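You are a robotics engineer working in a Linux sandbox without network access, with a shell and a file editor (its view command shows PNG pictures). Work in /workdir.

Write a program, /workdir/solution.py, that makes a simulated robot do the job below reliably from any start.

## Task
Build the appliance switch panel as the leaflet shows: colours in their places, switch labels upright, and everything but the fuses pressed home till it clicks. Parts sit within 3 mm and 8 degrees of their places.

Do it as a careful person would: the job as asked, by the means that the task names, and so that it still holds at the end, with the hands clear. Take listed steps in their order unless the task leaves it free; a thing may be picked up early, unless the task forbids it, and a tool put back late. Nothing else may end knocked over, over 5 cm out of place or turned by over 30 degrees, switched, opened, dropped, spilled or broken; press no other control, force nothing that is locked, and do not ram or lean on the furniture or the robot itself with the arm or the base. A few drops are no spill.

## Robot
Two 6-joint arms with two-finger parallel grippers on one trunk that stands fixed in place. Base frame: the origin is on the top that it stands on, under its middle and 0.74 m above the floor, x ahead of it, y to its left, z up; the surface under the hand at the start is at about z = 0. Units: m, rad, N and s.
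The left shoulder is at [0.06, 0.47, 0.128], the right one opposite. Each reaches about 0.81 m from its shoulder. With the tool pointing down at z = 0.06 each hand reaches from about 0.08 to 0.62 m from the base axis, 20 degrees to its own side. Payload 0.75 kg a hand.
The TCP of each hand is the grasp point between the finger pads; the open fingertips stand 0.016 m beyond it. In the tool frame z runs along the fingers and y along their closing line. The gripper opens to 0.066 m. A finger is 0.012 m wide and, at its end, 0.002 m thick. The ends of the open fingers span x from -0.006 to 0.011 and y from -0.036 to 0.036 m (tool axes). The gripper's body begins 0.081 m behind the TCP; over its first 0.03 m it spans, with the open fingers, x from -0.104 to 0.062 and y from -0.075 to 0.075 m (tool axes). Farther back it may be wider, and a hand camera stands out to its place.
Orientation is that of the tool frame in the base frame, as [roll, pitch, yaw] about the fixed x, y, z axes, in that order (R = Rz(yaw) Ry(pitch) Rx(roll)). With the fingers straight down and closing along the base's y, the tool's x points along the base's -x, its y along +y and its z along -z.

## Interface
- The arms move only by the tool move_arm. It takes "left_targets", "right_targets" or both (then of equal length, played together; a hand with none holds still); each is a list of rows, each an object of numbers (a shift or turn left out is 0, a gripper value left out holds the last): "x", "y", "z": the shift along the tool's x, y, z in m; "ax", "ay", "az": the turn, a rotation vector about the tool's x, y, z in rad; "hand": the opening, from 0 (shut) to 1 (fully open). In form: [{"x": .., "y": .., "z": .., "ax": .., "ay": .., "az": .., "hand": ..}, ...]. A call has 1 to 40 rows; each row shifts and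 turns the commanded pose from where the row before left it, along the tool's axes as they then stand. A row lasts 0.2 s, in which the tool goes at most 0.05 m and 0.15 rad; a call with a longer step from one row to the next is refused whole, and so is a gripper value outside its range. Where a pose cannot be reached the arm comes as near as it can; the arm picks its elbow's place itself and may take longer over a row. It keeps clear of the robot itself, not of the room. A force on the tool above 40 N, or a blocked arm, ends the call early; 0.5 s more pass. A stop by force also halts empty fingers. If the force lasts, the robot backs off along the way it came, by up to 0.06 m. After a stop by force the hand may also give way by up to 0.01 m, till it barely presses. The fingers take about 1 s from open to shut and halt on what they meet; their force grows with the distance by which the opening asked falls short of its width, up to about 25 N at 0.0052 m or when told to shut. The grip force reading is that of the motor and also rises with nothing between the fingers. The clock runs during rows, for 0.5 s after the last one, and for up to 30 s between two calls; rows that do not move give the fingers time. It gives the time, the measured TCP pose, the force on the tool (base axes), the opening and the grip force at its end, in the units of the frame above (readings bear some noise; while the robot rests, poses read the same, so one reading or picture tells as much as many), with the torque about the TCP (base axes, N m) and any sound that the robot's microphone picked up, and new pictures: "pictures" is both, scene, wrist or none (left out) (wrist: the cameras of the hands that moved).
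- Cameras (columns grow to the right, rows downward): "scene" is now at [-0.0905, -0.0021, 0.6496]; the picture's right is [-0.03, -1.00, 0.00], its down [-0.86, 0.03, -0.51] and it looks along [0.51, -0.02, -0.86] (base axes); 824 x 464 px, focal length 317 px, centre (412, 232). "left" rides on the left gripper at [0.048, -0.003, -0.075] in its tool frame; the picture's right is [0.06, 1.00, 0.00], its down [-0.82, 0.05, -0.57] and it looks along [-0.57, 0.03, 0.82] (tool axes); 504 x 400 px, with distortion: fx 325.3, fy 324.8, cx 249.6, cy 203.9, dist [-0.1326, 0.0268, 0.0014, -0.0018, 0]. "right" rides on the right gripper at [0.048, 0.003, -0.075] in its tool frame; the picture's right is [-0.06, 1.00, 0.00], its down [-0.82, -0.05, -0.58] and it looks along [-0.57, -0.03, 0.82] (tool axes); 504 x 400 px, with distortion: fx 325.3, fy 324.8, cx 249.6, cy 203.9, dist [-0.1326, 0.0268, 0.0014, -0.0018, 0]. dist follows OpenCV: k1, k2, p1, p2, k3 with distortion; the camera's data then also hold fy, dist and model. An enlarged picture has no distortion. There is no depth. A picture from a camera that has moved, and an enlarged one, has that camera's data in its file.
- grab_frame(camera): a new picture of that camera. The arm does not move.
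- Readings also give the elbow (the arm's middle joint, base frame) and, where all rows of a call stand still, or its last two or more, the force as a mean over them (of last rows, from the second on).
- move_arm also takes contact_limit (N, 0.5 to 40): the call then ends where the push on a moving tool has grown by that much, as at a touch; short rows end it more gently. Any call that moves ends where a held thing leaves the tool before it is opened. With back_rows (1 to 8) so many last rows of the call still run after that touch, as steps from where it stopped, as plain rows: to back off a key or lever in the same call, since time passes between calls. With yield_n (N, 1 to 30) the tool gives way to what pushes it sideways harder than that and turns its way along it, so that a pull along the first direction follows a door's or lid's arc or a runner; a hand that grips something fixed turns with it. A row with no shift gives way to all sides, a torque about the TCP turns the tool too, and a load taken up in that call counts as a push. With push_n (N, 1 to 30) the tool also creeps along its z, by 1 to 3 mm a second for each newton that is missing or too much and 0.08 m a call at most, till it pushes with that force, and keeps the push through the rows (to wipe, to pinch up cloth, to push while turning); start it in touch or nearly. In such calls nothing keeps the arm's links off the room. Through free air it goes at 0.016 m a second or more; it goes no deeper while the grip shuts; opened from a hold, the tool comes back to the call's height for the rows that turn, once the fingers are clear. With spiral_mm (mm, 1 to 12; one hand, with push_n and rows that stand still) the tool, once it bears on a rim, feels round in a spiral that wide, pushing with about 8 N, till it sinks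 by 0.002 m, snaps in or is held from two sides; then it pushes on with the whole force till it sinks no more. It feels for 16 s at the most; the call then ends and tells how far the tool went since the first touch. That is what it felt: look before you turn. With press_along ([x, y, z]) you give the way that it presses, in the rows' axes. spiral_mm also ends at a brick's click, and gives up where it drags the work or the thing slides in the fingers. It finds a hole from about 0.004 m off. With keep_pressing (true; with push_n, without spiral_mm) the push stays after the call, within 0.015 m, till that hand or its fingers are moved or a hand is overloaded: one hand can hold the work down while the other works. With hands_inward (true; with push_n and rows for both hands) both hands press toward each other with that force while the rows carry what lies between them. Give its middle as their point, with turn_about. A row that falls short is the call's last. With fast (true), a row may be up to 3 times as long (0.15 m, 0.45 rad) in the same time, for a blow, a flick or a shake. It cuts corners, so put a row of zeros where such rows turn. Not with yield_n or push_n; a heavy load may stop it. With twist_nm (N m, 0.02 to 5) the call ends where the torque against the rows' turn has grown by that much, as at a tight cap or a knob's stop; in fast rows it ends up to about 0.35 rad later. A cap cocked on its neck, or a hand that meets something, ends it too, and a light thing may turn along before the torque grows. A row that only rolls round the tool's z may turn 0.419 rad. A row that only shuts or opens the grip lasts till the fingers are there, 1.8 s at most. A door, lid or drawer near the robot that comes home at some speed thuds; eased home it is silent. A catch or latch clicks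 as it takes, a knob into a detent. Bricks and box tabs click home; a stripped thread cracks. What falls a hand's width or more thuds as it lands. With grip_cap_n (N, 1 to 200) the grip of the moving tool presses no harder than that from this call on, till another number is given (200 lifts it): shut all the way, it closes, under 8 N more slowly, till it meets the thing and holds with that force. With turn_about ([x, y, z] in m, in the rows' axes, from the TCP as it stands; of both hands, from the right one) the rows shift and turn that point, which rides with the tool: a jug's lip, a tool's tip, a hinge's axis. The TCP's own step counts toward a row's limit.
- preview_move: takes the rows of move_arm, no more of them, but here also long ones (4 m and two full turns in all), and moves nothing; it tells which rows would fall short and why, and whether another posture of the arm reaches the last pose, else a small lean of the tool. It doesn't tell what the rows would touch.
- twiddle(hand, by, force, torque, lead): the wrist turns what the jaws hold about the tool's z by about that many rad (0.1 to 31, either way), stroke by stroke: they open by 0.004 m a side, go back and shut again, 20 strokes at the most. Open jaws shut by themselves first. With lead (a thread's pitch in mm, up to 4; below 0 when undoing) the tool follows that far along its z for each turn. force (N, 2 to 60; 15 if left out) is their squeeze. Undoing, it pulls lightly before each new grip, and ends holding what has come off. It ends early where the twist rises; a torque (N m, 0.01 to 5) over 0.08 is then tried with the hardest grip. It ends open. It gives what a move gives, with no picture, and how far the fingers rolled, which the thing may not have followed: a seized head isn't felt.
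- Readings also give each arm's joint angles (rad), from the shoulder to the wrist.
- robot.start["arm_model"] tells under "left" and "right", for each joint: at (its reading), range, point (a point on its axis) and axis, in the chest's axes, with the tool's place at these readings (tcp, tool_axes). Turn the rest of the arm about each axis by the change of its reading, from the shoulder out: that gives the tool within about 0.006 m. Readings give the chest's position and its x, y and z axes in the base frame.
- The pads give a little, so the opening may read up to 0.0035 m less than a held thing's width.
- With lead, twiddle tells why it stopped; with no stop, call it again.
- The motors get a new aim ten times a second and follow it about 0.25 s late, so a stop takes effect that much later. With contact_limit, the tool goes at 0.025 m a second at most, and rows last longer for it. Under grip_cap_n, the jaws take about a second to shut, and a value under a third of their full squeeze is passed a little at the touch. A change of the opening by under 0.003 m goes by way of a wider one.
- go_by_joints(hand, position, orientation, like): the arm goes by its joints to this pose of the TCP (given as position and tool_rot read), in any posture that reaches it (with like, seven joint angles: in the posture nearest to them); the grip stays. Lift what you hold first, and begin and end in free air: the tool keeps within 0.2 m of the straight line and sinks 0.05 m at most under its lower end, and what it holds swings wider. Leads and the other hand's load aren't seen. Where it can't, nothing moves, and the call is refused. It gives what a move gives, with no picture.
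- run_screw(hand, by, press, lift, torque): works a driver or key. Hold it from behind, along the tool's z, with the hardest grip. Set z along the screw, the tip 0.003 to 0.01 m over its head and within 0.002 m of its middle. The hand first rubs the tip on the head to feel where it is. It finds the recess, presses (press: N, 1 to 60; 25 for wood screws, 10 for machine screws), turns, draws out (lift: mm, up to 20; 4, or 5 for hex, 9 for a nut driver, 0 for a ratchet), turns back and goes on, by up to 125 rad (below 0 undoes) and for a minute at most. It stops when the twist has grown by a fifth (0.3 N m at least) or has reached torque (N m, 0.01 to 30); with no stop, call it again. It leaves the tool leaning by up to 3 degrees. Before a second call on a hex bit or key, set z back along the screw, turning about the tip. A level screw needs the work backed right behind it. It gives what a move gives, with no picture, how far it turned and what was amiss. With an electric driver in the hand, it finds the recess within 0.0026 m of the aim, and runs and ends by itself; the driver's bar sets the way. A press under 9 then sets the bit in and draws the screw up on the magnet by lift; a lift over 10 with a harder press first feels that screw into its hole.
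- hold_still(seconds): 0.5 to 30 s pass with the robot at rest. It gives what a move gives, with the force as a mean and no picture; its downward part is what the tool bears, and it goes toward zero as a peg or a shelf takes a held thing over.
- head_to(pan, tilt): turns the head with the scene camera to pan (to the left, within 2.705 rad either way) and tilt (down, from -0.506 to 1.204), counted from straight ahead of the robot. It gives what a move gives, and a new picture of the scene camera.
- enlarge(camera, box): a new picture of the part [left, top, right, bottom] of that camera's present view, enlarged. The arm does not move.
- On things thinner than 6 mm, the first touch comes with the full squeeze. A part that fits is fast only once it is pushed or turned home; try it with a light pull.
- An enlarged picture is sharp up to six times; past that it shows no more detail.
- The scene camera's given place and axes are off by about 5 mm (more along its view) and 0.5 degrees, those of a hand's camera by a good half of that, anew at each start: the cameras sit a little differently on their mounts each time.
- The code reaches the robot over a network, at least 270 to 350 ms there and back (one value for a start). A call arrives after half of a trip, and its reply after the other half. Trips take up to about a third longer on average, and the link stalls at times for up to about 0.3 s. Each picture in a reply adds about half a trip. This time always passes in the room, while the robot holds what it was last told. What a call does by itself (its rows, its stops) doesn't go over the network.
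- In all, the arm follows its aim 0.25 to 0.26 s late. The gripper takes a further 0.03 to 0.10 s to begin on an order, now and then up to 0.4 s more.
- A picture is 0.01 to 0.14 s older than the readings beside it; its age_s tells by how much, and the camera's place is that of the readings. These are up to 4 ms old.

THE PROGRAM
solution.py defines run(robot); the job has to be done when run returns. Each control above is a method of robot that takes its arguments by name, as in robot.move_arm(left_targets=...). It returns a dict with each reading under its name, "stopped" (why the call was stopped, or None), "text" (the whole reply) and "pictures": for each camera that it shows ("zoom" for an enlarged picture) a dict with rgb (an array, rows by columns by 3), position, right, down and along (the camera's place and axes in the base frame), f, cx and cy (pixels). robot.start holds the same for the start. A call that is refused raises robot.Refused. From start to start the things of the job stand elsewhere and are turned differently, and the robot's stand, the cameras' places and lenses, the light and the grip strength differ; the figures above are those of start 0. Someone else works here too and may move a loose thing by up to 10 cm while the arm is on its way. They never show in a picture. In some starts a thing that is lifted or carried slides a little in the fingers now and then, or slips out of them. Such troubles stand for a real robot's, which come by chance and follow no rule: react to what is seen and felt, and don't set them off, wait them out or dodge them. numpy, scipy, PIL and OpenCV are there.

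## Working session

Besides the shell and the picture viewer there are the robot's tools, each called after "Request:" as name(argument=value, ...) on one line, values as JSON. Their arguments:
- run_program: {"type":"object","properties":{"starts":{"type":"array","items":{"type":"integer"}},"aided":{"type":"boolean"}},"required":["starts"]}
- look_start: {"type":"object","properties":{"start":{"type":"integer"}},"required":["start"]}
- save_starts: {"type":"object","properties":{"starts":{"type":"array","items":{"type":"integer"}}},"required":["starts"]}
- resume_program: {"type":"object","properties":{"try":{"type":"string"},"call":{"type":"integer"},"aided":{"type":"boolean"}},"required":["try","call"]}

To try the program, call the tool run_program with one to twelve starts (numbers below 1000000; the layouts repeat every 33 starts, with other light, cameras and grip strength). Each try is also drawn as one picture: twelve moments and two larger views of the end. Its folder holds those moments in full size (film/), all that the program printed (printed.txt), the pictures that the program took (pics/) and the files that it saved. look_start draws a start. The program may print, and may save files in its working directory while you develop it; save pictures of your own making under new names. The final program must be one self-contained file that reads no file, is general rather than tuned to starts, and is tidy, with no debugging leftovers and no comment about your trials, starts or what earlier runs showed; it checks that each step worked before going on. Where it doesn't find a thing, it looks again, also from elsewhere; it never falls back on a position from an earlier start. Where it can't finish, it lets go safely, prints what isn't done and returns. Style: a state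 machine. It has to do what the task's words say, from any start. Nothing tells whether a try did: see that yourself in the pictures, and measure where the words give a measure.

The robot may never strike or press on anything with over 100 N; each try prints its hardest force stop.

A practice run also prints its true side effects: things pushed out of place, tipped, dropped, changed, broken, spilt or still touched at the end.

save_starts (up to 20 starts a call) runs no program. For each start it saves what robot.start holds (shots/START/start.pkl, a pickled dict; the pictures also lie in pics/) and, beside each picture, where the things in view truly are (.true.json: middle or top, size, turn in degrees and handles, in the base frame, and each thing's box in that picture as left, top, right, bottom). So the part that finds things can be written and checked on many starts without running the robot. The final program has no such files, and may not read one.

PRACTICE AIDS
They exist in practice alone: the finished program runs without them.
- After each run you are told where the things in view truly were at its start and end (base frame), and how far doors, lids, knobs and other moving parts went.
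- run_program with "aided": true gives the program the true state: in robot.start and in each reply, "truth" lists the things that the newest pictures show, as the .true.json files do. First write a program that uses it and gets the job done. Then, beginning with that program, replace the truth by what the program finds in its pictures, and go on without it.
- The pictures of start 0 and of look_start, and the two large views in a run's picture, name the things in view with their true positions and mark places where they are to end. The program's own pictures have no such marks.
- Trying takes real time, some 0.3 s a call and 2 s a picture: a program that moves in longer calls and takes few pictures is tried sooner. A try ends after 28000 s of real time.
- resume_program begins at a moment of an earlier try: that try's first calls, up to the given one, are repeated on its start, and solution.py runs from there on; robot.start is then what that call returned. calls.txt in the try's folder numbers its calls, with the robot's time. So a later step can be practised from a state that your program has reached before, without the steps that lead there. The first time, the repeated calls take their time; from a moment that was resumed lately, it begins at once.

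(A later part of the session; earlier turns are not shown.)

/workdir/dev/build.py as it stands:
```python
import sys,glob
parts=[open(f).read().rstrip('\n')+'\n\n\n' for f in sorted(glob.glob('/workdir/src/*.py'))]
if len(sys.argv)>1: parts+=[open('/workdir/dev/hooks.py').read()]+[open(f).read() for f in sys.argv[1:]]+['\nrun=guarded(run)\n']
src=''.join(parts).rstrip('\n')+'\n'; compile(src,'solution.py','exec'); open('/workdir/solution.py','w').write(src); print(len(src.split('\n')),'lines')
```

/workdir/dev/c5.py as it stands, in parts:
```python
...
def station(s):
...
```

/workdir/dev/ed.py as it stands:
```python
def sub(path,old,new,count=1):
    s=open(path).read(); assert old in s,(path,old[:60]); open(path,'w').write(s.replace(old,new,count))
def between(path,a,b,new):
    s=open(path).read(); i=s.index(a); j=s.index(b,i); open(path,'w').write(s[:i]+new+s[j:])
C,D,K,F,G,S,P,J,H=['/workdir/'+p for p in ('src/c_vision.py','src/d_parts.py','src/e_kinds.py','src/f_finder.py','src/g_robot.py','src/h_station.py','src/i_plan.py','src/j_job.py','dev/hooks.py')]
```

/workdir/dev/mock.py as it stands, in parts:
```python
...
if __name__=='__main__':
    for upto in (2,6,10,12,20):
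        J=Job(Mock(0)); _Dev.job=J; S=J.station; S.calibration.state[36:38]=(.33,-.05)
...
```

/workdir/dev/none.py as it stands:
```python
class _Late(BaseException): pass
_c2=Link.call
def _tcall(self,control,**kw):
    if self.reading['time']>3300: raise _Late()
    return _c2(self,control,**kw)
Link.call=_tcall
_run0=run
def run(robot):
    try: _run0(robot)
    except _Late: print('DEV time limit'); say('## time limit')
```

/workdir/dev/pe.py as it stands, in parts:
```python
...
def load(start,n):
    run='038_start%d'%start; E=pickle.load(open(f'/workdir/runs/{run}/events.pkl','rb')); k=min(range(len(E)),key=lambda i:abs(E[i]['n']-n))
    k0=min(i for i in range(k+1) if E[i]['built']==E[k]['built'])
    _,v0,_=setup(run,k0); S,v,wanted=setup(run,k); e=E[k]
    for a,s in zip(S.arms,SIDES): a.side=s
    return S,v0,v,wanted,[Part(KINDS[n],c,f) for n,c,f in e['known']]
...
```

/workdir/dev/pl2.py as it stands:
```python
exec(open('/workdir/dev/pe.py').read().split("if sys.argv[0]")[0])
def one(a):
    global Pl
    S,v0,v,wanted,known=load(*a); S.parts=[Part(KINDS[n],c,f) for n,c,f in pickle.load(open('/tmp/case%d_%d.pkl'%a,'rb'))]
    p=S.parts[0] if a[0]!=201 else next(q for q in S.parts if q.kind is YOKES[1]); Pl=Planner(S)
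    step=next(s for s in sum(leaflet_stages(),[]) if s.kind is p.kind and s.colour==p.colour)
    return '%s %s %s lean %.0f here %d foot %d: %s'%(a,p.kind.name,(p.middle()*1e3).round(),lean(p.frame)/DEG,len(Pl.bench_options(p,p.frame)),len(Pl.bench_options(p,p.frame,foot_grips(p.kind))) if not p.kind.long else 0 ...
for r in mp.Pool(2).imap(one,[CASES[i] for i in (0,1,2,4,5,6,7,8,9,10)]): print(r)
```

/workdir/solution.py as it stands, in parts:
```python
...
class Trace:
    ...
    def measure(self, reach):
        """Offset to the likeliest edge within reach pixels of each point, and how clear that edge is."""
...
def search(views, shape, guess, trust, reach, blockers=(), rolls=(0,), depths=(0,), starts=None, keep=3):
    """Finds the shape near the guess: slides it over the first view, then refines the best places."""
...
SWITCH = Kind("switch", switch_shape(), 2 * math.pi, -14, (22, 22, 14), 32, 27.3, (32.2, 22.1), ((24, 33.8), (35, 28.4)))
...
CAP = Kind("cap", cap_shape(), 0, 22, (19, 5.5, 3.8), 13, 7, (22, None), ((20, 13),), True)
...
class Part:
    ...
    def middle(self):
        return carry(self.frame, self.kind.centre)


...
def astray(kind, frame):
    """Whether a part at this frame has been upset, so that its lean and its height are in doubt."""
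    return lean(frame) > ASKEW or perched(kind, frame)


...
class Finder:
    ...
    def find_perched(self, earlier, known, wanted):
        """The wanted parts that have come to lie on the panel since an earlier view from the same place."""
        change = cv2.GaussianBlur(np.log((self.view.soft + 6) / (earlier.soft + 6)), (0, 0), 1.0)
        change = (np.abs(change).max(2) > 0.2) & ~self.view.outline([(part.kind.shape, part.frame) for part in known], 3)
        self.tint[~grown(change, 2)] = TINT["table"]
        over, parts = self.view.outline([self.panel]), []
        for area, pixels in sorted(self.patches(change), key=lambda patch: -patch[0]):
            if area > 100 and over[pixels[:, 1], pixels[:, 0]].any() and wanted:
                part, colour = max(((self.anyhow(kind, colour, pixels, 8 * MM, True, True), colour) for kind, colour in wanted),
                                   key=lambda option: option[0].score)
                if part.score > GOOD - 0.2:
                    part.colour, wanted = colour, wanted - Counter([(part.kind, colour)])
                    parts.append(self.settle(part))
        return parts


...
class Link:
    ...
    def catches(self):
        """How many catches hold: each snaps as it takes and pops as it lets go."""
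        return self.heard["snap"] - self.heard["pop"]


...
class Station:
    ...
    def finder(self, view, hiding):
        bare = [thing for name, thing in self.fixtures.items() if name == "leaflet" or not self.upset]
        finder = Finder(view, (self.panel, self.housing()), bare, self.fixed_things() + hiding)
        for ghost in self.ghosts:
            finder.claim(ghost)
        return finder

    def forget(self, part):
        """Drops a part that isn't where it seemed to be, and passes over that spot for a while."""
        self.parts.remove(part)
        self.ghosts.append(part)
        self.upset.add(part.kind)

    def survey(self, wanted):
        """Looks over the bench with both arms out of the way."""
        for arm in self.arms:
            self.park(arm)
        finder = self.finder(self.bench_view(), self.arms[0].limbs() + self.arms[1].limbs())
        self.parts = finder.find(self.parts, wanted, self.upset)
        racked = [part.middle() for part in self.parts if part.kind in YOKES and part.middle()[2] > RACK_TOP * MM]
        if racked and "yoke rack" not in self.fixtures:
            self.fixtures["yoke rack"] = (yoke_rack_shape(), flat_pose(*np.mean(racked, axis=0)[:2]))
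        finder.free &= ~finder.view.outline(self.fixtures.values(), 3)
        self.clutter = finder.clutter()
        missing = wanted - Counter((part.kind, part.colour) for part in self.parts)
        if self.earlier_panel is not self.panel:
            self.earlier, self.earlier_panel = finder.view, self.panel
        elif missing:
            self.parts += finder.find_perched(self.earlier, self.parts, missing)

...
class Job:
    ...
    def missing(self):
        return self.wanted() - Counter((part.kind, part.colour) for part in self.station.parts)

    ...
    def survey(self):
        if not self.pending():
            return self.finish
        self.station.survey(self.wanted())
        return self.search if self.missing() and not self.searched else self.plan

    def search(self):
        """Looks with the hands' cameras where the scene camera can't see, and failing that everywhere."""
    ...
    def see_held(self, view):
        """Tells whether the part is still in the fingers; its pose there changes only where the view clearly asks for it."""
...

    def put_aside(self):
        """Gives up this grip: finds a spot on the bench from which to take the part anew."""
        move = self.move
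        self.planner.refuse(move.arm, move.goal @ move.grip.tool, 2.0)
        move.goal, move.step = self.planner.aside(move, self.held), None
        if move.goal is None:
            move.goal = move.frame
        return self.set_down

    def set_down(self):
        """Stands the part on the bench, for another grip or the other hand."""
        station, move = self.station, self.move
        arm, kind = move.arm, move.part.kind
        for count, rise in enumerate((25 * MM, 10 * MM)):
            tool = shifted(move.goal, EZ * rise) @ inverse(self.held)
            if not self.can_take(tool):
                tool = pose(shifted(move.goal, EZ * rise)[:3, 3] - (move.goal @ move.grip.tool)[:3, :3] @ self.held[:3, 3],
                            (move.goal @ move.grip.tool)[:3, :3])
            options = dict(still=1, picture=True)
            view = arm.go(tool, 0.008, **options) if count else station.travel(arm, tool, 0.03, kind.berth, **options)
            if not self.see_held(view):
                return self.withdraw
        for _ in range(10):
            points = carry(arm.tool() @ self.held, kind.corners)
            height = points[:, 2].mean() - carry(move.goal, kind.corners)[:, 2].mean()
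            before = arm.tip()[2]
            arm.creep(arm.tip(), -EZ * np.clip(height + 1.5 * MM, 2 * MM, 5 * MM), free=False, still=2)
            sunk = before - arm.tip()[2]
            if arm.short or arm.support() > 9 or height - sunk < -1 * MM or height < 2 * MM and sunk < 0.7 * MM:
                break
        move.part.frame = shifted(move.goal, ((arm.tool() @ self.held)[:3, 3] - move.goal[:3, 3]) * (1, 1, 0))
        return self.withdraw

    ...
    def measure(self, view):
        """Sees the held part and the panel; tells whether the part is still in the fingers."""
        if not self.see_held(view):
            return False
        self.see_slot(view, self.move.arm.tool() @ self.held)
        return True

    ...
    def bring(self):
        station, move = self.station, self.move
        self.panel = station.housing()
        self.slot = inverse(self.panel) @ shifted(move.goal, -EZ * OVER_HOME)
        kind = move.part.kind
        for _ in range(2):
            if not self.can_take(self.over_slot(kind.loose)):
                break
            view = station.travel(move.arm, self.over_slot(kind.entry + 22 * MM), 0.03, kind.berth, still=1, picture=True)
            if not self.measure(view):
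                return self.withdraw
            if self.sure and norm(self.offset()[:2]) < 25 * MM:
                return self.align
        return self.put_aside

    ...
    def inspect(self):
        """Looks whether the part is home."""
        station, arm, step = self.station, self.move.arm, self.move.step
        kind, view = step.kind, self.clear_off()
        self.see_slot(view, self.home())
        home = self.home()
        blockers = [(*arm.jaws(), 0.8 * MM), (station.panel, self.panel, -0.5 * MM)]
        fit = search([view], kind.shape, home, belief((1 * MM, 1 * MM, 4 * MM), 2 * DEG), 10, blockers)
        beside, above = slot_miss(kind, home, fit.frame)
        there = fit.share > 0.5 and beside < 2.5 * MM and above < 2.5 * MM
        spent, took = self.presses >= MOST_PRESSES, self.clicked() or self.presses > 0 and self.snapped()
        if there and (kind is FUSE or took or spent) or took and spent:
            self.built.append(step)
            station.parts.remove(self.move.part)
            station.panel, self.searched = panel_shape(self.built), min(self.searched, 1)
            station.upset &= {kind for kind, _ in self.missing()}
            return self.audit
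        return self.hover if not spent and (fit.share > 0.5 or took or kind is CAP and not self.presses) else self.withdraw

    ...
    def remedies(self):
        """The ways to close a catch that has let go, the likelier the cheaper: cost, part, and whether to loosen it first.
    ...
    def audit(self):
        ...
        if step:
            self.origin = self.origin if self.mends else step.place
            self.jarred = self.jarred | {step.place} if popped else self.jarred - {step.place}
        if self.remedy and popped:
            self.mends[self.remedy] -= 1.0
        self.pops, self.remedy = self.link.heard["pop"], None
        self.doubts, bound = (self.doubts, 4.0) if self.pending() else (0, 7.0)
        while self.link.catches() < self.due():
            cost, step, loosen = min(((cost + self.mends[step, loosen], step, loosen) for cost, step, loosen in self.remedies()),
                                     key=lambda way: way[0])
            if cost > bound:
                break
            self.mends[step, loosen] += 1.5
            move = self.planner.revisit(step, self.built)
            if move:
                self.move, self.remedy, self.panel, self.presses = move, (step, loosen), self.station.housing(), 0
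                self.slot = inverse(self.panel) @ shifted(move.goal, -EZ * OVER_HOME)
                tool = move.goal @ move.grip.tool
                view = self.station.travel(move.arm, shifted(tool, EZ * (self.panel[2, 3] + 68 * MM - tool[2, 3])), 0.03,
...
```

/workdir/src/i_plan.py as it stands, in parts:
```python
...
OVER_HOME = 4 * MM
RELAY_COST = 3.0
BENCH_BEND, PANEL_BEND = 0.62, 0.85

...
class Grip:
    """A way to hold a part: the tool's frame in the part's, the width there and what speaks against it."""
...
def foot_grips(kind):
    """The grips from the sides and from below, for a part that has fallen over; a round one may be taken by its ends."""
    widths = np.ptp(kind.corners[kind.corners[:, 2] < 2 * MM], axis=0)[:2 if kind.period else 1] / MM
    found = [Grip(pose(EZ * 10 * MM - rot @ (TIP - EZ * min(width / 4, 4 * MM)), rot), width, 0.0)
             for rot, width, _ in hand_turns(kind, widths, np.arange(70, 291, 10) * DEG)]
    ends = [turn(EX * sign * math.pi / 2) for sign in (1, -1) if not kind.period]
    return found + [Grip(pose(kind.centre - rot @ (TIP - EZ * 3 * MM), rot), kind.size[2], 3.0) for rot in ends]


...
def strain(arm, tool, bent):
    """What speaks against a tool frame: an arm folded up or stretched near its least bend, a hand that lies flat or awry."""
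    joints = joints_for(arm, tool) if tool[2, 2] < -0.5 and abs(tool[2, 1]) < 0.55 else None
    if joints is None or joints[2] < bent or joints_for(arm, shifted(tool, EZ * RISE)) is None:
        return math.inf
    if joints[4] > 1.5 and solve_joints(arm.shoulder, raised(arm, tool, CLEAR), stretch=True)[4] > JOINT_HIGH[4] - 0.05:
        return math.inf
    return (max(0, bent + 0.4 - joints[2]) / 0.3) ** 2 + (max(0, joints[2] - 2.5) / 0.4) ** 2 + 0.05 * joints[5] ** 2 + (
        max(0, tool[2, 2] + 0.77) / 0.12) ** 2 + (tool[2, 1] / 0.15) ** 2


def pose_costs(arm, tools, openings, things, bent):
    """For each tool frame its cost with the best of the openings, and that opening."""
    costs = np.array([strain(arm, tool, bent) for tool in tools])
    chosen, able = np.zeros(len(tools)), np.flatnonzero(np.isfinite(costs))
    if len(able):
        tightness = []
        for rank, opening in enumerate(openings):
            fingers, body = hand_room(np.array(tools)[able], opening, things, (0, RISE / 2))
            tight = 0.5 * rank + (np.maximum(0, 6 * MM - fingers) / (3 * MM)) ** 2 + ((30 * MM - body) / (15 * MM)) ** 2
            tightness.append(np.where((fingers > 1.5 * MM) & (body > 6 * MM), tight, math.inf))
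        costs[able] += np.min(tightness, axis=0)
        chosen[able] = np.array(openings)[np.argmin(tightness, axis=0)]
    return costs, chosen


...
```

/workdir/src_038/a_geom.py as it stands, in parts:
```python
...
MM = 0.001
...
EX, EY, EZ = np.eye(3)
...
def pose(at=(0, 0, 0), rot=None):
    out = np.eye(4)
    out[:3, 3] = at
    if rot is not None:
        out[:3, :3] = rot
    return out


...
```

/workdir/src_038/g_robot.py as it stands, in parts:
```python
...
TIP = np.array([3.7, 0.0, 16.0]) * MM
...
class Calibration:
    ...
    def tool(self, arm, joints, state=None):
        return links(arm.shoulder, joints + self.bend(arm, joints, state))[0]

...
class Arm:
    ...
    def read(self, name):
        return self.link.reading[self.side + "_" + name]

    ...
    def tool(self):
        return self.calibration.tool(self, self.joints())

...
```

View /workdir/dev/m.png

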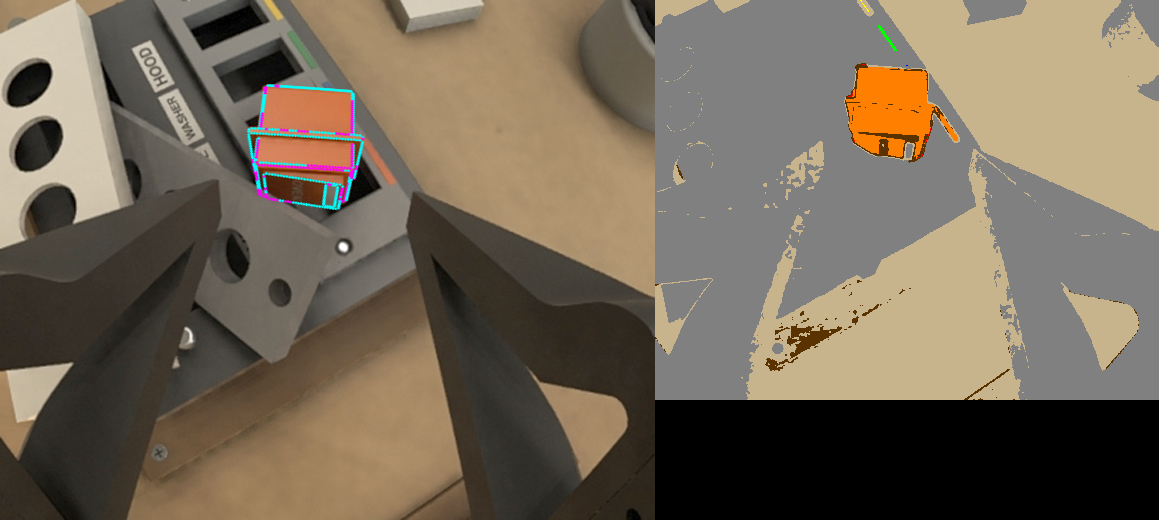

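```bash
cd /workdir && cat > /tmp/e4.py <<'EOF'
exec(open('/workdir/dev/ed.py').read())
sub(P,"abs(tool[2, 1]) < 0.55","abs(tool[2, 1]) < 0.72")
sub(P,'''            tightness.append(np.where((fingers > 1.5 * MM) & (body > 6 * MM), tight, math.inf))
''','''            tight += GRAZE_COST * (fingers < 1.5 * MM)
            tightness.append(np.where((fingers > -0.5 * MM) & (body > 6 * MM), tight, math.inf))
''')
sub(P,"RELAY_COST = 3.0\n","RELAY_COST, GRAZE_COST = 3.0, 40.0\n")
sub(P,'''    return found + [Grip(pose(kind.centre - rot @ (TIP - EZ * 3 * MM), rot), kind.size[2], 3.0) for rot in ends]
''','''    return found + [Grip(pose(kind.centre - rot @ (TIP - np.array([side, 0, 3]) * MM), rot), kind.size[2], 3.0 + abs(side) / 3)
                    for rot, side in product(ends, (-3, 0, 3))]
''')
EOF
python3 /tmp/e4.py; python3 dev/pl2.py; (time python3 dev/fr.py 037 035) 2>&1 | cut -c1-200
```

```text
(199, 362) switch [ 344. -102.   72.] lean 79 here 13 foot 5: r bench L82 w20 -34>3 c21.4 3s | r bench L0 w22 42>-40 c5.8 0s | r slot L0 w32 0>0 c0.3 0s
(201, 95) fuse yoke [379.  21.  29.] lean 24 here 38 foot 0: r slot L0 w46 -13>-30 c3.3 0s
(211, 94) fuse yoke [269.  37.  61.] lean 9 here 36 foot 0: l slot L0 w46 -8>-5 c1.5 0s
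(214, 94) fuse yoke [379. -82.  56.] lean 0 here 42 foot 0: r slot L0 w46 -0>-0 c1.1 0s
(209, 314) fuse [245. -84.  55.] lean 92 here 0 foot 5: r bench L90 w38 2>-0 c15.9 3s | l bench L0 w10 40>-50 c10.4 4s | r slot L0 w10 -5>-5 c0.8 1s
(216, 245) switch [354.  57.  77.] lean 52 here 9 foot 18: l bench L0 w22 12>-40 c5.9 0s | l slot L0 w32 -5>-5 c0.0 0s
(202, 315) fuse [238.  20.  56.] lean 92 here 3 foot 14: l bench L90 w38 -2>0 c14.2 6s | r bench L0 w10 40>-50 c10.2 3s | r slot L0 w10 -5>-5 c0.8 1s
(205, 334) fuse [339.   5.  71.] lean 25 here 37 foot 8: l slot L0 w10 -4>-25 c2.4 1s
(208, 440) cap [ 245. -190.   72.] lean 65 here 36 foot 21: r bench L0 w22 45>-20 c3.8 1s | r slot L0 w22 -10>-10 c0.0 1s
(205, 383) cap [370.  17.  78.] lean 61 here 22 foot 32: r bench L0 w22 41>-20 c4.2 1s | l slot L0 w22 -10>-10 c0.0 1s
037_start165 H[342   2] 21s miss [] extra [] weak [] left 
037_start168 H[341 -99] 18s miss ['black fuse'] extra ['None fuse'] weak [] left ['3211p[ 698 -636]', '165p[-31 535]', '53p[ -29 -535]', '29p[257 133]']
037_start169 H[243 -51] 29s miss [] extra [] weak [] left 
037_start170 H[ 340 -102] 15s miss [] extra [] weak [] left 
037_start171 H[ 293 -102] 19s miss [] extra [] weak [] left 
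037_start173 H[ 341 -103] 18s miss ['red fuse'] extra ['None fuse'] weak ['yellow switch 0.69 [ 160 -106]'] left ['3445p[ 696 -638]']
037_start175 H[ 291 -148] 15s miss [] extra [] weak [] left 
037_start176 H[243 -99] 29s miss [] extra [] weak [] left 
037_start178 H[239   0] 24s miss [] extra [] weak [] left 
037_start181 H[ 340 -101] 19s miss ['black fuse'] extra [] weak [] left ['3619p[ 703 -635]', '96p[ -27 -540]', '68p[ 456 -183]', '42p[-30 534]', '28b[248 161]']
037_start183 H[347   1] 20s miss [] extra [] weak [] left 
037_start184 H[ 343 -102] 17s miss ['brown fuse'] extra ['None fuse'] weak [] left ['3048p[ 698 -637]', '105p[ -29 -537]', '83p[-29 536]']
035_start100 H[343 -99] 21s miss [] extra [] weak [] left 
035_start101 H[343  52] 26s miss [] extra [] weak [] left 
035_start107 H[ 340 -103] 18s miss ['red fuse'] extra ['None fuse'] weak [] left ['3917p[ 696 -637]', '132p[-28 538]', '81p[ -30 -535]', '47p[329  95]', '42p[332 154]']
035_start108 H[345 -52] 17s miss [] extra [] weak [] left 
035_start111 H[337   1] 23s miss [] extra [] weak [] left 
035_start113 H[333   1] 21s miss [] extra [] weak [] left 
035_start116 H[338   1] 22s miss [] extra [] weak [] left 
035_start118 H[ 343 -102] 14s miss ['brown fuse'] extra ['None fuse'] weak [] left ['3198p[ 700 -637]', '143p[ -31 -535]', '58b[432 265]', '55p[-29 535]']
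035_start71 H[ 338 -103] 15s miss [] extra [] weak [] left 
035_start73 H[338   1] 23s miss [] extra [] weak [] left 
035_start81 H[289 -49] 20s miss [] extra [] weak [] left 
035_start84 H[347   1] 22s miss [] extra [] weak [] left 

real	4m16.918s
user	8m6.160s
sys	0m4.384s
```

```bash
cd /workdir && for s in 202 204 205 208 209; do echo "== $s"; grep -E "## (DROPPED|FAILED|EXC)|inspect >|put_aside|!!" runs/038_start$s/log.txt | grep -v "heard" | sed -n '/DROPPED/,$p' | cut -c1-150 | head -14; done; grep -A40 "DROPPED yellow barrel" runs/038_start214/log.txt | grep -v creep | cut -c1-150 | head -30
```

```text
== 202
[231] ## DROPPED black cap for place 3 [ 43. -15. 134.] t 594
[262] inspect > hover share 0.85 [ 0.2  0.9 -0.3  1.3 -0.2  0. ] 
[291] inspect > audit share 0.86 [-0.   0.9 -1.3  1.1 -0.  -0. ] 
[307] ## DROPPED brown fuse for place 1 [ 41.  43. 114.] t 766
[334] inspect > audit share 0.88 [-0.  -0.2  1.1  0.4  0.4 -0. ] 
[352] ## DROPPED black cap for place 1 [ 48.  22. 132.] t 878
[393] inspect > hover share 0.88 [0.1 1.1 0.2 1.6 0.2 0. ] 
[417] inspect > audit share 0.88 [-0.1  0.9 -1.4  1.1  0.3  0. ] 
== 204
[264] ## DROPPED black cap for place 2 [ 45.   9. 130.] t 664
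[297] inspect > hover share 0.83 [ 0.2  0.9 -0.5  1.   0.1  0. ] 
[326] inspect > audit share 0.82 [ 0.3  0.9 -1.7  1.  -0.2 -0. ] 
[342] ## DROPPED brown fuse for place 1 [ 50.  26. 114.] t 837
[383] inspect > audit share 0.88 [-0.  -0.1  0.5  0.2  0.8 -0. ] 
[399] ## DROPPED black cap for place 1 [ 41.  42. 130.] t 959
[437] inspect > hover share 0.85 [ 0.1  1.2 -0.3  1.  -0.1 -0. ] 
[463] inspect > audit share 0.86 [ 0.2  0.8 -1.8  1.2  0.1  0. ] 
== 205
[247] ## DROPPED black cap for place 4 [ 39. -47. 134.] t 602
[280] inspect > hover share 0.91 [ 0.2  1.   0.5  1.4 -0.2 -0. ] 
[308] inspect > audit share 0.88 [ 0.1  1.  -1.   1.2 -0.3 -0. ] 
[326] ## DROPPED brown fuse for place 1 [ 46.  22. 117.] t 774
[357] inspect > audit share 0.88 [-0.  -0.4  0.9  0.7  0.2  0. ] 
[375] ## DROPPED black cap for place 1 [ 38.  44. 122.] t 887
[404] inspect > hover share 0.92 [-0.   1.2  0.2 -0.2 -0.2  0. ] 
[432] inspect > audit share 0.86 [ 0.8 -0.3 -1.2 -0.5 -1.1  0. ] 
== 208
[303] ## DROPPED black cap for place 3 [ 43. -22. 134.] t 750
[332] inspect > hover share 0.86 [ 0.   1.2 -0.5  1.2  0.2  0. ] 
[359] inspect > audit share 0.81 [-0.   1.1 -2.2  1.   0.2 -0. ] 
[377] ## DROPPED red fuse for place 4 [ 36. -67. 114.] t 913
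[415] inspect > audit share 0.82 [ 0.1 -0.1  1.3  0.2  0.2 -0. ] 
[432] ## DROPPED black cap for place 4 [  5. -42. 132.] t 1044
[462] inspect > hover share 0.83 [ 0.1  0.7 -0.5  0.9  0.5 -0. ] 
[493] inspect > audit share 0.84 [ 0.6  1.  -2.   1.  -0.3 -0. ] 
== 209
[235] ## DROPPED black cap for place 1 [ 43.  37. 132.] t 602
[270] inspect > hover share 0.89 [ 0.2  0.8  0.2  1.3 -0.1 -0. ] 
[289] inspect > audit share 0.87 [ 0.   0.8 -0.9  1.3 -0.1  0. ] 
[306] ## DROPPED black fuse for place 2 [ 39.  14. 111.] t 771
[316] ## FAILED black fuse for place 2 t 796
[333] ## DROPPED black cap for place 2 [ 37.  14. 127.] t 836
[379] inspect > hover share 0.87 [-0.   0.8  0.2  0.8  0.1 -0. ] 
[406] inspect > audit share 0.85 [ 0.3  0.9 -1.1  1.3 -0.3  0. ] 
[134] ## DROPPED yellow barrel for place 4 [ 21. -33. 110.] t 404
[135] withdraw > audit  
[135] audit > survey  
[142] survey > plan 18 parts, missing [], clutter [[684.0, -621.0]] 
[142]    ## astray [('barrel', 'yellow', 0, '0.85', [367.0, -136.0, 73.0])]
[142] plan > approach == yellow barrel -> yellow barrel for place 4 | right tilt 5 yaw 45>45 open 36 cost 0.0 at [ 367. -136.   52.] elb 1.57 1.58 
[144]   fit barrel yellow 0.79 [ 0.7  0.2 -0.4  0.2 -0.2 -0.2]
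[144]   fit barrel yellow 0.59 [-5.6  3.5  3.7  1.6 -1.1  0.4]
[144]   fit barrel yellow 0.80 [-6.   3.   6.4  0.4 -3.4 -0.3]
[144]   fit barrel yellow 0.60 [-5.5  4.7  1.5  4.2 -2.3 -0.2]
[144] approach > plan  
[144] plan > approach == yellow barrel -> yellow barrel for place 4 | right tilt 5 yaw 45>45 open 36 cost 0.0 at [ 361. -134.   61.] elb 1.57 1.58 
[146]   fit barrel yellow 0.81 [ 7.  -2.1 -9.5  0.   0.1 -0.5]
[146]   fit barrel yellow 0.81 [-2.7 -2.   8.   0.4  0.  -0.5]
[146]   fit barrel yellow 0.81 [-2.2 -1.5  6.1  0.4 -3.3 -0.5]
[146]   fit barrel yellow 0.57 [-1.   0.3  1.4 -1.1  0.3  0.2]
[147]   fit barrel yellow 0.79 [ 7.5 -2.7 -9.  -0.2 -0.1 -1.3]
[147]   fit barrel yellow 0.62 [-1.8 -2.   4.3  0.3  1.4  0.1]
[147]   fit barrel yellow 0.63 [-1.4 -1.7  3.6  0.1 -2.1 -0.1]
[147]   fit barrel yellow 0.52 [-0.4  0.3  1.5 -2.4  0.8  0.1]
[147] approach > grasp  
[150]   learn 0.70 0.69 [ 0.6 -0.2  0.3  0.1  0.2 -0. ] 398
[151] grasp > bring opening 20.3 held [ 1.  -0.2 -0.6  0.1  0.4 -0. ] 
[151] ## REGRIPPED yellow barrel for place 4 t 442
[152]   rel 0.87 0.87 | 0.77 [-0.6 -0.3 41.8 -0.3  0.4  0. ] F [1. 0. 2.]
[152] bring > align  
[153]   rel 0.88 0.88 | 0.77 [ 0.   0.3 31.9 -0.1  0.2  0. ] F [1. 0. 2.]
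[153] align > insert  
[163]   held True 0.47 0.86 [ 1.   0.1 -1.5 -0.3  2.2 -0.1]
[163]   rel 0.47 0.86 | 0.76 [ 1.1  0.8 21.4  0.3 -0.1 -0.5] F [ 2.  2. 15.]
```

```bash
cd /workdir && python3 dev/build.py && cat src/a_geom.py src/g_robot.py | head -440; python3 - <<'EOF'
import ast,re,collections,builtins
s=open('/workdir/solution.py').read(); t=ast.parse(s)
words=collections.Counter(re.findall(r'\w+',s))
defs=[n.name for n in ast.walk(t) if isinstance(n,(ast.FunctionDef,ast.ClassDef))]
names={n.id for n in ast.walk(t) if isinstance(n,ast.Name) and isinstance(n.ctx,ast.Store)}|{n.attr for n in ast.walk(t) if isinstance(n,ast.Attribute) and isinstance(n.ctx,ast.Store)}
imps=[a.asname or a.name for n in ast.walk(t) if isinstance(n,(ast.Import,ast.ImportFrom)) for a in n.names]
print('once',[d for d in [*defs,*names,*imps] if words[d]<2])
for f in ast.walk(t):
    if isinstance(f,ast.FunctionDef):
        st={n.id for n in ast.walk(f) if isinstance(n,ast.Name) and isinstance(n.ctx,ast.Store)}|{a.arg for a in f.args.args}
        ld={n.id for n in ast.walk(f) if isinstance(n,ast.Name) and isinstance(n.ctx,ast.Load)}
        u=[x for x in st-ld if x not in('_','self')]
        if u: print('unused',f.name,u)
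known={n.id for n in ast.walk(t) if isinstance(n,ast.Name) and isinstance(n.ctx,ast.Store)}|set(defs)|set(imps)|set(dir(builtins))|{a.arg for n in ast.walk(t) if isinstance(n,ast.arguments) for a in n.args+n.kwonlyargs+[x for x in (n.vararg,n.kwarg) if x]}|{'error'}
print('undefined',{n.id for n in ast.walk(t) if isinstance(n,ast.Name) and n.id not in known})
print('long',[(i+1,len(l)) for i,l in enumerate(s.split('\n')) if len(l)>128])
print([l for l in s.split('\n') if re.search(r'\bopen\(|truth|debug|TODO|trial|start \d',l)])
EOF
```

```text
2495 lines
import copy
import math
from collections import Counter
from dataclasses import dataclass
from itertools import product

import cv2
import numpy as np
from scipy.spatial import ConvexHull
from scipy.spatial.transform import Rotation

MM = 0.001
DEG = math.pi / 180
EX, EY, EZ = np.eye(3)


# ---------------------------------------------------------------- poses

def turn(vector):
    return cv2.Rodrigues(np.asarray(vector, float))[0]


def turn_vector(rot):
    return Rotation.from_matrix(rot).as_rotvec()


def pose(at=(0, 0, 0), rot=None):
    out = np.eye(4)
    out[:3, 3] = at
    if rot is not None:
        out[:3, :3] = rot
    return out


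def flat_pose(x, y, z=0.0, yaw=0.0):
    return pose((x, y, z), turn(EZ * yaw))


def inverse(frame):
    return pose(-frame[:3, :3].T @ frame[:3, 3], frame[:3, :3].T)


def carry(frame, points):
    return np.asarray(points) @ frame[:3, :3].T + frame[:3, 3]


def shifted(frame, by):
    return pose(frame[:3, 3] + by, frame[:3, :3])


def nudged(frame, step):
    """The frame shifted by step[:3] and turned about its origin by step[3:], in the outer axes."""
    return pose(frame[:3, 3] + step[:3], turn(step[3:]) @ frame[:3, :3])


def gap(start, end):
    """The step that nudges start onto end."""
    return np.r_[end[:3, 3] - start[:3, 3], turn_vector(end[:3, :3] @ start[:3, :3].T)]


def heading(frame):
    return math.atan2(frame[1, 0], frame[0, 0])


def lean(frame):
    return math.acos(np.clip(frame[2, 2], -1, 1))


def wrap(angle):
    return (angle + math.pi) % (2 * math.pi) - math.pi


def norm(vector):
    return float(np.linalg.norm(vector))


def unit(vectors):
    return vectors / (np.linalg.norm(vectors, axis=-1, keepdims=True) + 1e-12)


# ---------------------------------------------------------------- the robot

SIDES = ("left", "right")
OPEN = 0.066
TIP = np.array([3.7, 0.0, 16.0]) * MM
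STIFFNESS = np.array([170.0, 230.0, 430.0, 90.0, 135.0, 30.0])


def rod(start, end, width):
    """A drum of this width in mm round a line, as a shape and its frame."""
    way = unit(end - start)
    rot = turn(unit(np.cross(EZ, way)) * math.acos(np.clip(way[2], -1, 1)))
    return block_shape(width, -width / 2, norm(end - start) / MM + width / 2), pose(start, rot)


FOOT, COLUMN = block_shape(226, 0, 8), block_shape(152, 0, 200)
MAST = [(block_shape(104, 0, 45), np.eye(4)), (block_shape(76, 0, 95), np.eye(4)),
        rod(np.array([-0.002, 0, 0.1]), np.array([-0.09, 0, 0.5]), 40)]


def camera_frame(picture):
    u, _, vt = np.linalg.svd(np.column_stack([picture["right"], picture["down"], picture["along"]]))
    return pose(picture["position"], u @ vt)


def weight_torques(shoulder, joints):
    """Roughly what the arm's own weight asks of each joint."""
    tool, points, axes = links(shoulder, joints)
    torques = np.zeros(6)
    for mass, at, count in ((0.8, points[1:3].mean(0), 2), (0.6, points[2:4].mean(0), 3), (0.2, points[4], 3),
                            (0.9, points[4] + 0.08 * tool[:3, 2], 6)):
        torques[:count] += (np.cross(at - points, -9.81 * mass * EZ) * axes).sum(1)[:count]
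    return torques


def tool_heading(frame):
    """The yaw of tool_rot that closes the fingers along the same line."""
    return math.atan2(-frame[0, 1], frame[1, 1])


class Link:
    """The robot's controls with the newest readings, and a count of the sounds heard."""

    def __init__(self, robot):
        self.robot, self.reading, self.heard = robot, robot.start, Counter()

    def call(self, control, **arguments):
        reply = getattr(self.robot, control)(**arguments)
        if "left_position" in reply:
            self.reading = reply
        for sound in ("snap", "pop", "thud"):
            self.heard[sound] += str(reply.get("heard")).count(sound)
        return reply

    def attempt(self, control, **arguments):
        """A call that may be refused, which gives None."""
        try:
            return self.call(control, **arguments)
        except self.robot.Refused:
            return None

    def catches(self):
        """How many catches hold: each snaps as it takes and pops as it lets go."""
        return self.heard["snap"] - self.heard["pop"]


class Calibration:
    """A Kalman filter for what the readings leave out: joint offsets and flex, camera mounts, the housing's place."""

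    ARMS = {"left": 0, "right": 18}
    HOUSING, SCENE = slice(36, 42), slice(42, 48)

    def __init__(self):
        arm = np.r_[np.full(6, 0.03), np.array([0.1, 1, 6, 6, 6, 0.1]) * MM, np.full(3, 5 * MM), np.full(3, 0.4 * DEG)]
        housing = (0.3, 0.3, 0.7 * MM, 0.02 * DEG, 0.02 * DEG, 3 * DEG)
        self.state = np.zeros(48)
        self.spread = np.diag(np.r_[arm, arm, housing, np.full(3, 6 * MM), np.full(3, 0.5 * DEG)] ** 2)
        self.state[38] = DECK * MM

    def bend(self, arm, joints, state=None):
        """How far the joints truly stand from these readings."""
        own = (self.state if state is None else state)[self.ARMS[arm.side]:]
        return own[:6] + own[6:12] * weight_torques(arm.shoulder, joints)

    def tool(self, arm, joints, state=None):
        return links(arm.shoulder, joints + self.bend(arm, joints, state))[0]

    def mount(self, arm, state=None):
        return nudged(arm.mount, (self.state if state is None else state)[self.ARMS[arm.side]:][12:18])

    def housing(self, state=None):
        return nudged(np.eye(4), (self.state if state is None else state)[self.HOUSING])

    def scene(self, given, state=None):
        return given @ nudged(np.eye(4), (self.state if state is None else state)[self.SCENE])

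    def expect(self, predict, floor):
        """The frame that predict makes of the state, its slopes by the state, and its information matrix."""
        frame = predict(self.state)
        slopes = np.column_stack([gap(frame, predict(self.state + step)) for step in np.eye(48) * 1e-5]) / 1e-5
        return frame, slopes, np.linalg.inv(slopes @ self.spread @ slopes.T + floor)

    def learn(self, frame, slopes, fit, floor):
        """Takes in a fit of the frame that was expected; returns how surprising it was."""
        noise = np.linalg.inv(fit.told + belief(0.1, 1.0)) + floor
        miss = gap(frame, fit.frame)
        weight = np.linalg.inv(slopes @ self.spread @ slopes.T + noise)
        surprise = float(miss @ weight @ miss)
        weight = np.linalg.inv(slopes @ self.spread @ slopes.T + noise * max(1.0, surprise / 15))
        gain = self.spread @ slopes.T @ weight
        self.state = self.state + gain @ miss
        self.spread = self.spread - gain @ slopes @ self.spread
        return surprise


class Friction:
    """Learns how far each joint trails its aim: an offset, and a dead band to either side of it."""

    def __init__(self):
        self.offset = np.zeros(6)
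        self.band = np.array([3.5, 17.0, 9.0, 3.5, 3.5, 4.5]) * MM
        self.spread = np.array([np.diag([4 * MM, 0.3 * band]) ** 2 for band in self.band])

    def lag(self, load, way):
        sag = np.array([0, -4 + 3.5 * load[1], 7, 0, 1.5, 0]) * MM
        return sag + self.offset - way * self.band

    def learn(self, miss, way, travel):
        for j in range(6):
            self.spread[j] += np.diag([0.7 * MM + min(0.03 * travel, 4 * MM), 0.03 * self.band[j]]) ** 2
            if way[j]:
                slopes = np.array([1.0, -way[j]])
                gain = self.spread[j] @ slopes / (slopes @ self.spread[j] @ slopes + (1.2 * MM) ** 2)
                self.offset[j] += gain[0] * miss[j]
                self.band[j] = max(self.band[j] + gain[1] * miss[j], 1 * MM)
                self.spread[j] -= np.outer(gain, slopes @ self.spread[j])


class Arm:
    """One arm, moved by true tool frames: it allows for the calibration and for the joints' friction."""

    def __init__(self, link, calibration, side):
        self.link, self.calibration, self.side = link, calibration, side
        self.shoulder = np.array(link.reading["arm_model"][side]["point"][1]) + link.reading["chest position"]
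        self.mount = inverse(self.read_frame()) @ camera_frame(link.reading["pictures"][side])
        self.friction = Friction()
        self.aim, self.sag = self.read_frame(), np.zeros(6)
        self.exact = self.short = False

    def read(self, name):
        return self.link.reading[self.side + "_" + name]

    def read_frame(self):
        return pose(self.read("position"), Rotation.from_euler("xyz", self.read("tool_rot")).as_matrix())

    def joints(self):
        roll = self.read("joint angles")[6] * (-1 if self.side == "left" else 1)
        return solve_joints(self.shoulder, self.read_frame(), roll, stretch=True)

    def tool(self):
        return self.calibration.tool(self, self.joints())

    def opening(self):
        return self.read("grip_width")

    def tip(self):
        return carry(self.tool(), TIP)

    def support(self):
        """The upward force on the tool, as a mean where the last call gave one."""
        return self.link.reading.get(self.side + "_mean force", self.read("contact_force"))[2]

    def readings_for(self, tool, roll=0.0):
        joints = solve_joints(self.shoulder, tool, roll, stretch=True)
        return joints - self.calibration.bend(self, joints - self.calibration.bend(self, joints))

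    def glide(self, start, end, pace, around=False):
        """Frames that ease from start to end: straight, or round the shoulder with the wrist's roll kept in range."""
        ends = [start, end]
        offsets = [frame[:3, 3] - self.shoulder for frame in ends]
        polar = np.array([(math.atan2(y, x), math.hypot(x, y), z) for x, y, z in offsets])
        yaws = [bearing + wrap(tool_heading(frame) - bearing) for frame, bearing in zip(ends, polar[:, 0])]
        if not around:
            yaws[1] = yaws[0] + wrap(yaws[1] - yaws[0])
        rests = [turn(-EZ * yaw) @ frame[:3, :3] for frame, yaw in zip(ends, yaws)]
        swing = turn_vector(rests[1] @ rests[0].T)
        length = norm(offsets[1] - offsets[0]) * (1.3 if around else 1.0)
        count = math.ceil(1.7 * max(length / pace, (abs(yaws[1] - yaws[0]) + norm(swing)) / 0.14)) + 1
        frames = []
        for share in np.arange(1, count + 1) / count:
            share -= 0.7 * math.sin(2 * math.pi * share) / (2 * math.pi)
            bearing, radius, height = polar[0] + share * (polar[1] - polar[0])
            offset = np.array([radius * math.cos(bearing), radius * math.sin(bearing), height]) if around else (
                offsets[0] + share * (offsets[1] - offsets[0]))
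            rot = turn(EZ * (yaws[0] + share * (yaws[1] - yaws[0]))) @ turn(swing * share) @ rests[0]
            frames.append(pose(self.shoulder + offset, rot))
        return frames

    def go(self, tool, pace=0.03, **options):
        return self.follow(self.glide(self.tool(), tool, pace), **options)

    def follow(self, frames, **options):
        path = [self.joints()]
        for frame in frames:
            path.append(self.readings_for(frame, path[-1][5]))
        return self.steer(path[1:], **options)

    def steer(self, path, free=True, **options):
        """Moves through joint readings; only in free air does the miss at the end tell about friction."""
        before = anchor = self.joints()
        lag = before - self.aim_joints()
        way, aims = np.zeros(6), []
        for k, joints in enumerate(path):
            ahead = path[min(k + 1, len(path) - 1)] - anchor
            moving = np.abs(ahead) > 1 * MM
            way, anchor = np.where(moving, np.sign(ahead), way), np.where(moving, joints, anchor)
            aim = joints - np.where(way, self.friction.lag(weight_torques(self.shoulder, joints), way), lag)
            aims.append(links(self.shoulder, aim)[0])
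        view = self.send(aims, **options)
        if free and self.exact:
            self.friction.learn(self.joints() - path[-1], way, norm(path[-1] - before))
        return view

    def creep(self, point, shift, twist=0.0, rub=0.0, **options):
        """Shifts a point a little: up or down by the whole arm, sideways by the wrist, which has the least friction.

        With rub, the point goes round a spiral of that radius on its way."""
        joints = self.joints()
        slopes = jacobian(self.shoulder, joints + self.calibration.bend(self, joints), point)
        ways = np.column_stack([np.linalg.solve(slopes, np.eye(6)[2]), np.eye(6)[:, 3:]])
        step = ways @ np.linalg.solve(slopes[[0, 1, 2, 5]] @ ways, np.r_[shift, twist])
        count = math.ceil(norm(shift) / (3 * MM)) + 1
        path = [joints + step * share for share in np.arange(1, count + 1) / count]
        for angle in np.arange(1, 25) * math.pi / 4 if rub else ():
            radius = rub * abs(math.sin(angle / 6)) ** 0.5
            circle = radius * np.array([math.cos(angle), math.sin(angle), 9 * math.sin(0.7 * angle)])
            path.append(joints + step + np.r_[0, 0, 0, np.linalg.solve(slopes[[0, 1, 5], 3:], circle)])
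        return self.steer(path, **options)

    def give(self, point):
        """How far the point yields to a push from below, in m/N."""
        return float(jacobian(self.shoulder, self.joints(), point)[2] ** 2 @ (1 / STIFFNESS))

    def settle(self, **options):
        """Takes the strain off the joints, so that they stay where they are."""
        joints = self.joints()
        aim = joints - self.friction.lag(weight_torques(self.shoulder, joints), 0)
        return self.send([links(self.shoulder, aim)[0]], **options)

    def relax(self, seconds):
        """Lets the joints creep in free air till no friction strains them, and notes how far they then sag."""
        self.settle(still=2)
        if seconds:
            self.link.call("hold_still", seconds=seconds)
        self.sag = self.aim_joints() - self.joints()

    def rebase(self):
        """After a stop the commanded pose is uncertain; going by the joints, in free air, makes it known again."""
        if not self.exact:
            aim = shifted(self.read_frame(), EZ * 5 * MM)
            reply = self.link.attempt("go_by_joints", hand=self.side, position=aim[:3, 3].tolist(),
                                      orientation=Rotation.from_matrix(aim[:3, :3]).as_euler("xyz").tolist(),
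                                      like=list(self.read("joint angles")))
            if reply:
                self.exact = not reply["stopped"]
                self.aim = aim if self.exact else self.read_frame()

    def aim_joints(self):
        return solve_joints(self.shoulder, self.aim, self.joints()[5], stretch=True)

    def sprung(self, joints, force):
        """The aim that lies as far beyond these joints as it takes for this force at the fingertips."""
        slopes = jacobian(self.shoulder, joints, carry(self.aim, TIP))[:3]
        return links(self.shoulder, joints + slopes.T @ force / STIFFNESS)[0]

    def wound(self, force):
        """The aim at which the fingertips push with this much more force."""
        return self.sprung(self.aim_joints(), force)

    def bearing(self, joints, force):
        """The aim at which the fingertips of the relaxed arm, held at these joints, push with just this force."""
        return self.sprung(joints + self.sag, force)

    def spring_off(self):
        """Takes the fingertips off what they press in one quick stroke of the shoulder, so that no other joint drags it."""
        aim = self.aim_joints()
        aim[1] = self.joints()[1] + self.sag[1] - 0.055
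        self.send([links(self.shoulder, aim)[0]], still=1)

    def rows(self, aims, shift, angle):
        """Rows that lead through these aims in steps no longer than shift and angle, and the last aim."""
        rows, now = [], self.aim
        for aim in aims:
            step = gap(now, aim)
            count = math.ceil(max(norm(step[:3]) / shift, norm(step[3:]) / angle, 1e-9))
            for _ in range(count):
                local = np.kron(np.eye(2), now[:3, :3].T) @ step / count
                rows.append(dict(zip(("x", "y", "z", "ax", "ay", "az"), map(float, local))))
                now = nudged(now, step / count)
        return rows, now

    def can_follow(self, frames):
        """Asks the robot whether it would keep clear of itself on the way through these frames."""
        stride = math.ceil(len(frames) / 30)
        aims = [links(self.shoulder, self.readings_for(frame))[0] for frame in frames[::-stride][::-1]]
        reply = self.link.call("preview_move", **{self.side + "_targets": self.rows(aims, 1.0, 3.0)[0]})
        return "robot's body" not in reply["text"]

    def send(self, aims, hand=None, still=0, picture=False, **options):
        """Plays these aims as rows, one after the other."""
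        rows, self.aim = self.rows(aims, 0.049, 0.148)
        if hand is not None:
            rows = rows or [{}]
            rows[0]["hand"] = float(np.clip(hand / OPEN, 0, 1))
        rows += [{}] * still
        while rows:
            batch, rows = rows[:40], rows[40:]
            pictures = "wrist" if picture and not rows else "none"
            reply = self.link.call("move_arm", **{self.side + "_targets": batch}, pictures=pictures, **options)
            self.short = bool(reply["stopped"]) or any("out of reach" in key for key in reply)
            if self.short:
                self.aim, self.exact = self.read_frame(), False
                break
        if picture and self.side not in reply["pictures"]:
            reply = self.link.call("grab_frame", camera=self.side)
        return self.view(reply["pictures"][self.side]) if picture else None

    def view(self, picture):
        return View(picture, self.tool() @ self.calibration.mount(self))

    def jaws(self):
        """The fingers as something that hides edges."""
        return jaw_shape(self.opening()), self.tool()

    def foot(self):
        at = pose(self.shoulder * (1, 1, 0))
        return [(FOOT, at), (COLUMN, at)]

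    def limbs(self):
        tool, points, _ = links(self.shoulder, self.joints())
        return [rod(points[1], points[2], 90), rod(points[2], points[4], 70), rod(points[4], tool[:3, 3], 150)]


once ['__str__']
undefined set()
long [(2433, 129)]
[]
```

```bash
cd /workdir && grep -n "\.learn(" src/*.py | cut -c1-120; cat > /tmp/e5.py <<'EOF'
exec(open('/workdir/dev/ed.py').read())
A='/workdir/src/a_geom.py'
sub(A,'import copy\n','''"""Builds the appliance switch panel with two arms, by sight, touch and the sound of its catches.

Parts are found by fitting edge models to the pictures. The class Job, at the end, is the state machine."""

import copy
''')
sub(G,'"""Takes in a fit of the frame that was expected; returns how surprising it was."""','"""Takes in a fit of the frame that was expected; a surprising one counts for less."""')
sub(G,"        return surprise\n","")
between(S,"    def forget(self, part):","    def survey(self, wanted):",'''    def lose(self, part):
        """Drops a part that has left its place, and may now lie anywhere and in any way."""
        self.parts = [other for other in self.parts if other is not part]
        self.upset.add(part.kind)

    def forget(self, part):
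        """Drops a part that isn't where it seemed to be, and passes over that spot for a while."""
        self.lose(part)
        self.ghosts.append(part)

''')
sub(S,'''        missing = wanted - Counter((part.kind, part.colour) for part in self.parts)
''','''        missing = wanted - Counter((part.kind, part.colour) for part in self.parts)
        lost = Counter({(kind, colour): count for (kind, colour), count in missing.items() if kind in self.upset})
''')
sub(S,'''        elif missing:
            self.parts += finder.find_perched(self.earlier, self.parts, missing)''','''        elif lost:
            self.parts += finder.find_perched(self.earlier, self.parts, lost)''')
sub(S,'"""Looks over the bench with both arms out of the way."""','"""Looks over the bench with both arms out of the way, and over the panel for parts that have been lost."""')
sub(F,"part.colour, wanted = colour, wanted - Counter([(part.kind, colour)])","part.colour, wanted = part.colour or colour, wanted - Counter([(part.kind, colour)])")
sub(J,'''    def put_aside(self):''','''    def lost(self):
        """The part is neither in the fingers nor home, so it has to be found anew."""
        self.station.lose(self.move.part)
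        return self.withdraw

    def put_aside(self):''')
sub(J,'''            if not self.see_held(view):
                return self.withdraw
''','''            if not self.see_held(view):
                return self.lost
''')
sub(J,'''            if not self.measure(view):
                return self.withdraw
''','''            if not self.measure(view):
                return self.lost
''')
sub(J,"or kind is CAP and not self.presses) else self.withdraw","or kind is CAP and not self.presses) else self.lost")
sub(J,'''            cost, step, loosen = min(((cost + self.mends[step, loosen], step, loosen) for cost, step, loosen in self.remedies()),
                                     key=lambda way: way[0])
''','''            ways = [(cost + self.mends[step, loosen], step, loosen) for cost, step, loosen in self.remedies()]
            cost, step, loosen = min(ways, key=lambda way: way[0])
''')
EOF
python3 /tmp/e5.py; python3 dev/build.py dev/none.py; timeout 100 python3 dev/mock.py | cut -c1-200; python3 dev/pe.py 4 5 | cut -c1-100
cat > /tmp/t3.py <<'EOF'
exec(open('/workdir/dev/pe.py').read().split("if sys.argv[0]")[0])
S,v0,v,wanted,known=load(199,362); S.park=lambda a:None; S.earlier=S.earlier_panel=None; views=[v0,v]; S.bench_view=lambda:views.pop(0); S.parts=known
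S.survey(wanted); p=next(p for p in S.parts if p.kind is SWITCH); S.lose(p); S.survey(wanted); print([(p.kind.name,p.colour,p.middle().round(3)) for p in S.parts if astray(p.kind,p.frame)])
EOF
python3 /tmp/t3.py; python3 dev/build.py; awk 'length>128' solution.py; cp -r src src_039; cp solution.py dev/clean_039.py
```

```text
src/g_robot.py:221:            self.friction.learn(self.joints() - path[-1], way, norm(path[-1] - before))
src/h_station.py:154:            cal.learn(frame, slopes, fit, LENS_NOISE)
src/h_station.py:174:            cal.learn(frame, slopes, fit, LENS_NOISE)
src/h_station.py:189:        cal.learn(frame, slopes, fit, ARM_NOISE)
2647 lines
(214, 94) [('fuse yoke', 'grey')] 5s 
    grey fuse yoke 0.96 [379. -82.  56.] lean 0 low 52 
(209, 314) [('fuse', 'black')] 1s 
    black fuse 0.83 [245. -84.  55.] lean 92 low 50 
[('fuse', 'brown', array([ 0.184, -0.019,  0.006])), ('switch', 'green', array([ 0.344, -0.102,  0.072]))]
2508 lines
```

```bash
cd /workdir && python3 dev/build.py dev/none.py && sed 's/for upto in (2,6,10,12,20)/for upto in (2,)/' dev/mock.py > /tmp/mock1.py && (time timeout 120 python3 -u /tmp/mock1.py) 2>&1 | cut -c1-200; python3 dev/build.py; cmp solution.py dev/clean_039.py; tail -5 solution.py
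```

```text
2647 lines
2 1 p:yok37/0 p:yok37/0 p:yok37/0

real	0m5.193s
user	0m5.211s
sys	0m0.135s
2508 lines
            print("The panel is built.")


def run(robot):
    Job(robot).run()
```

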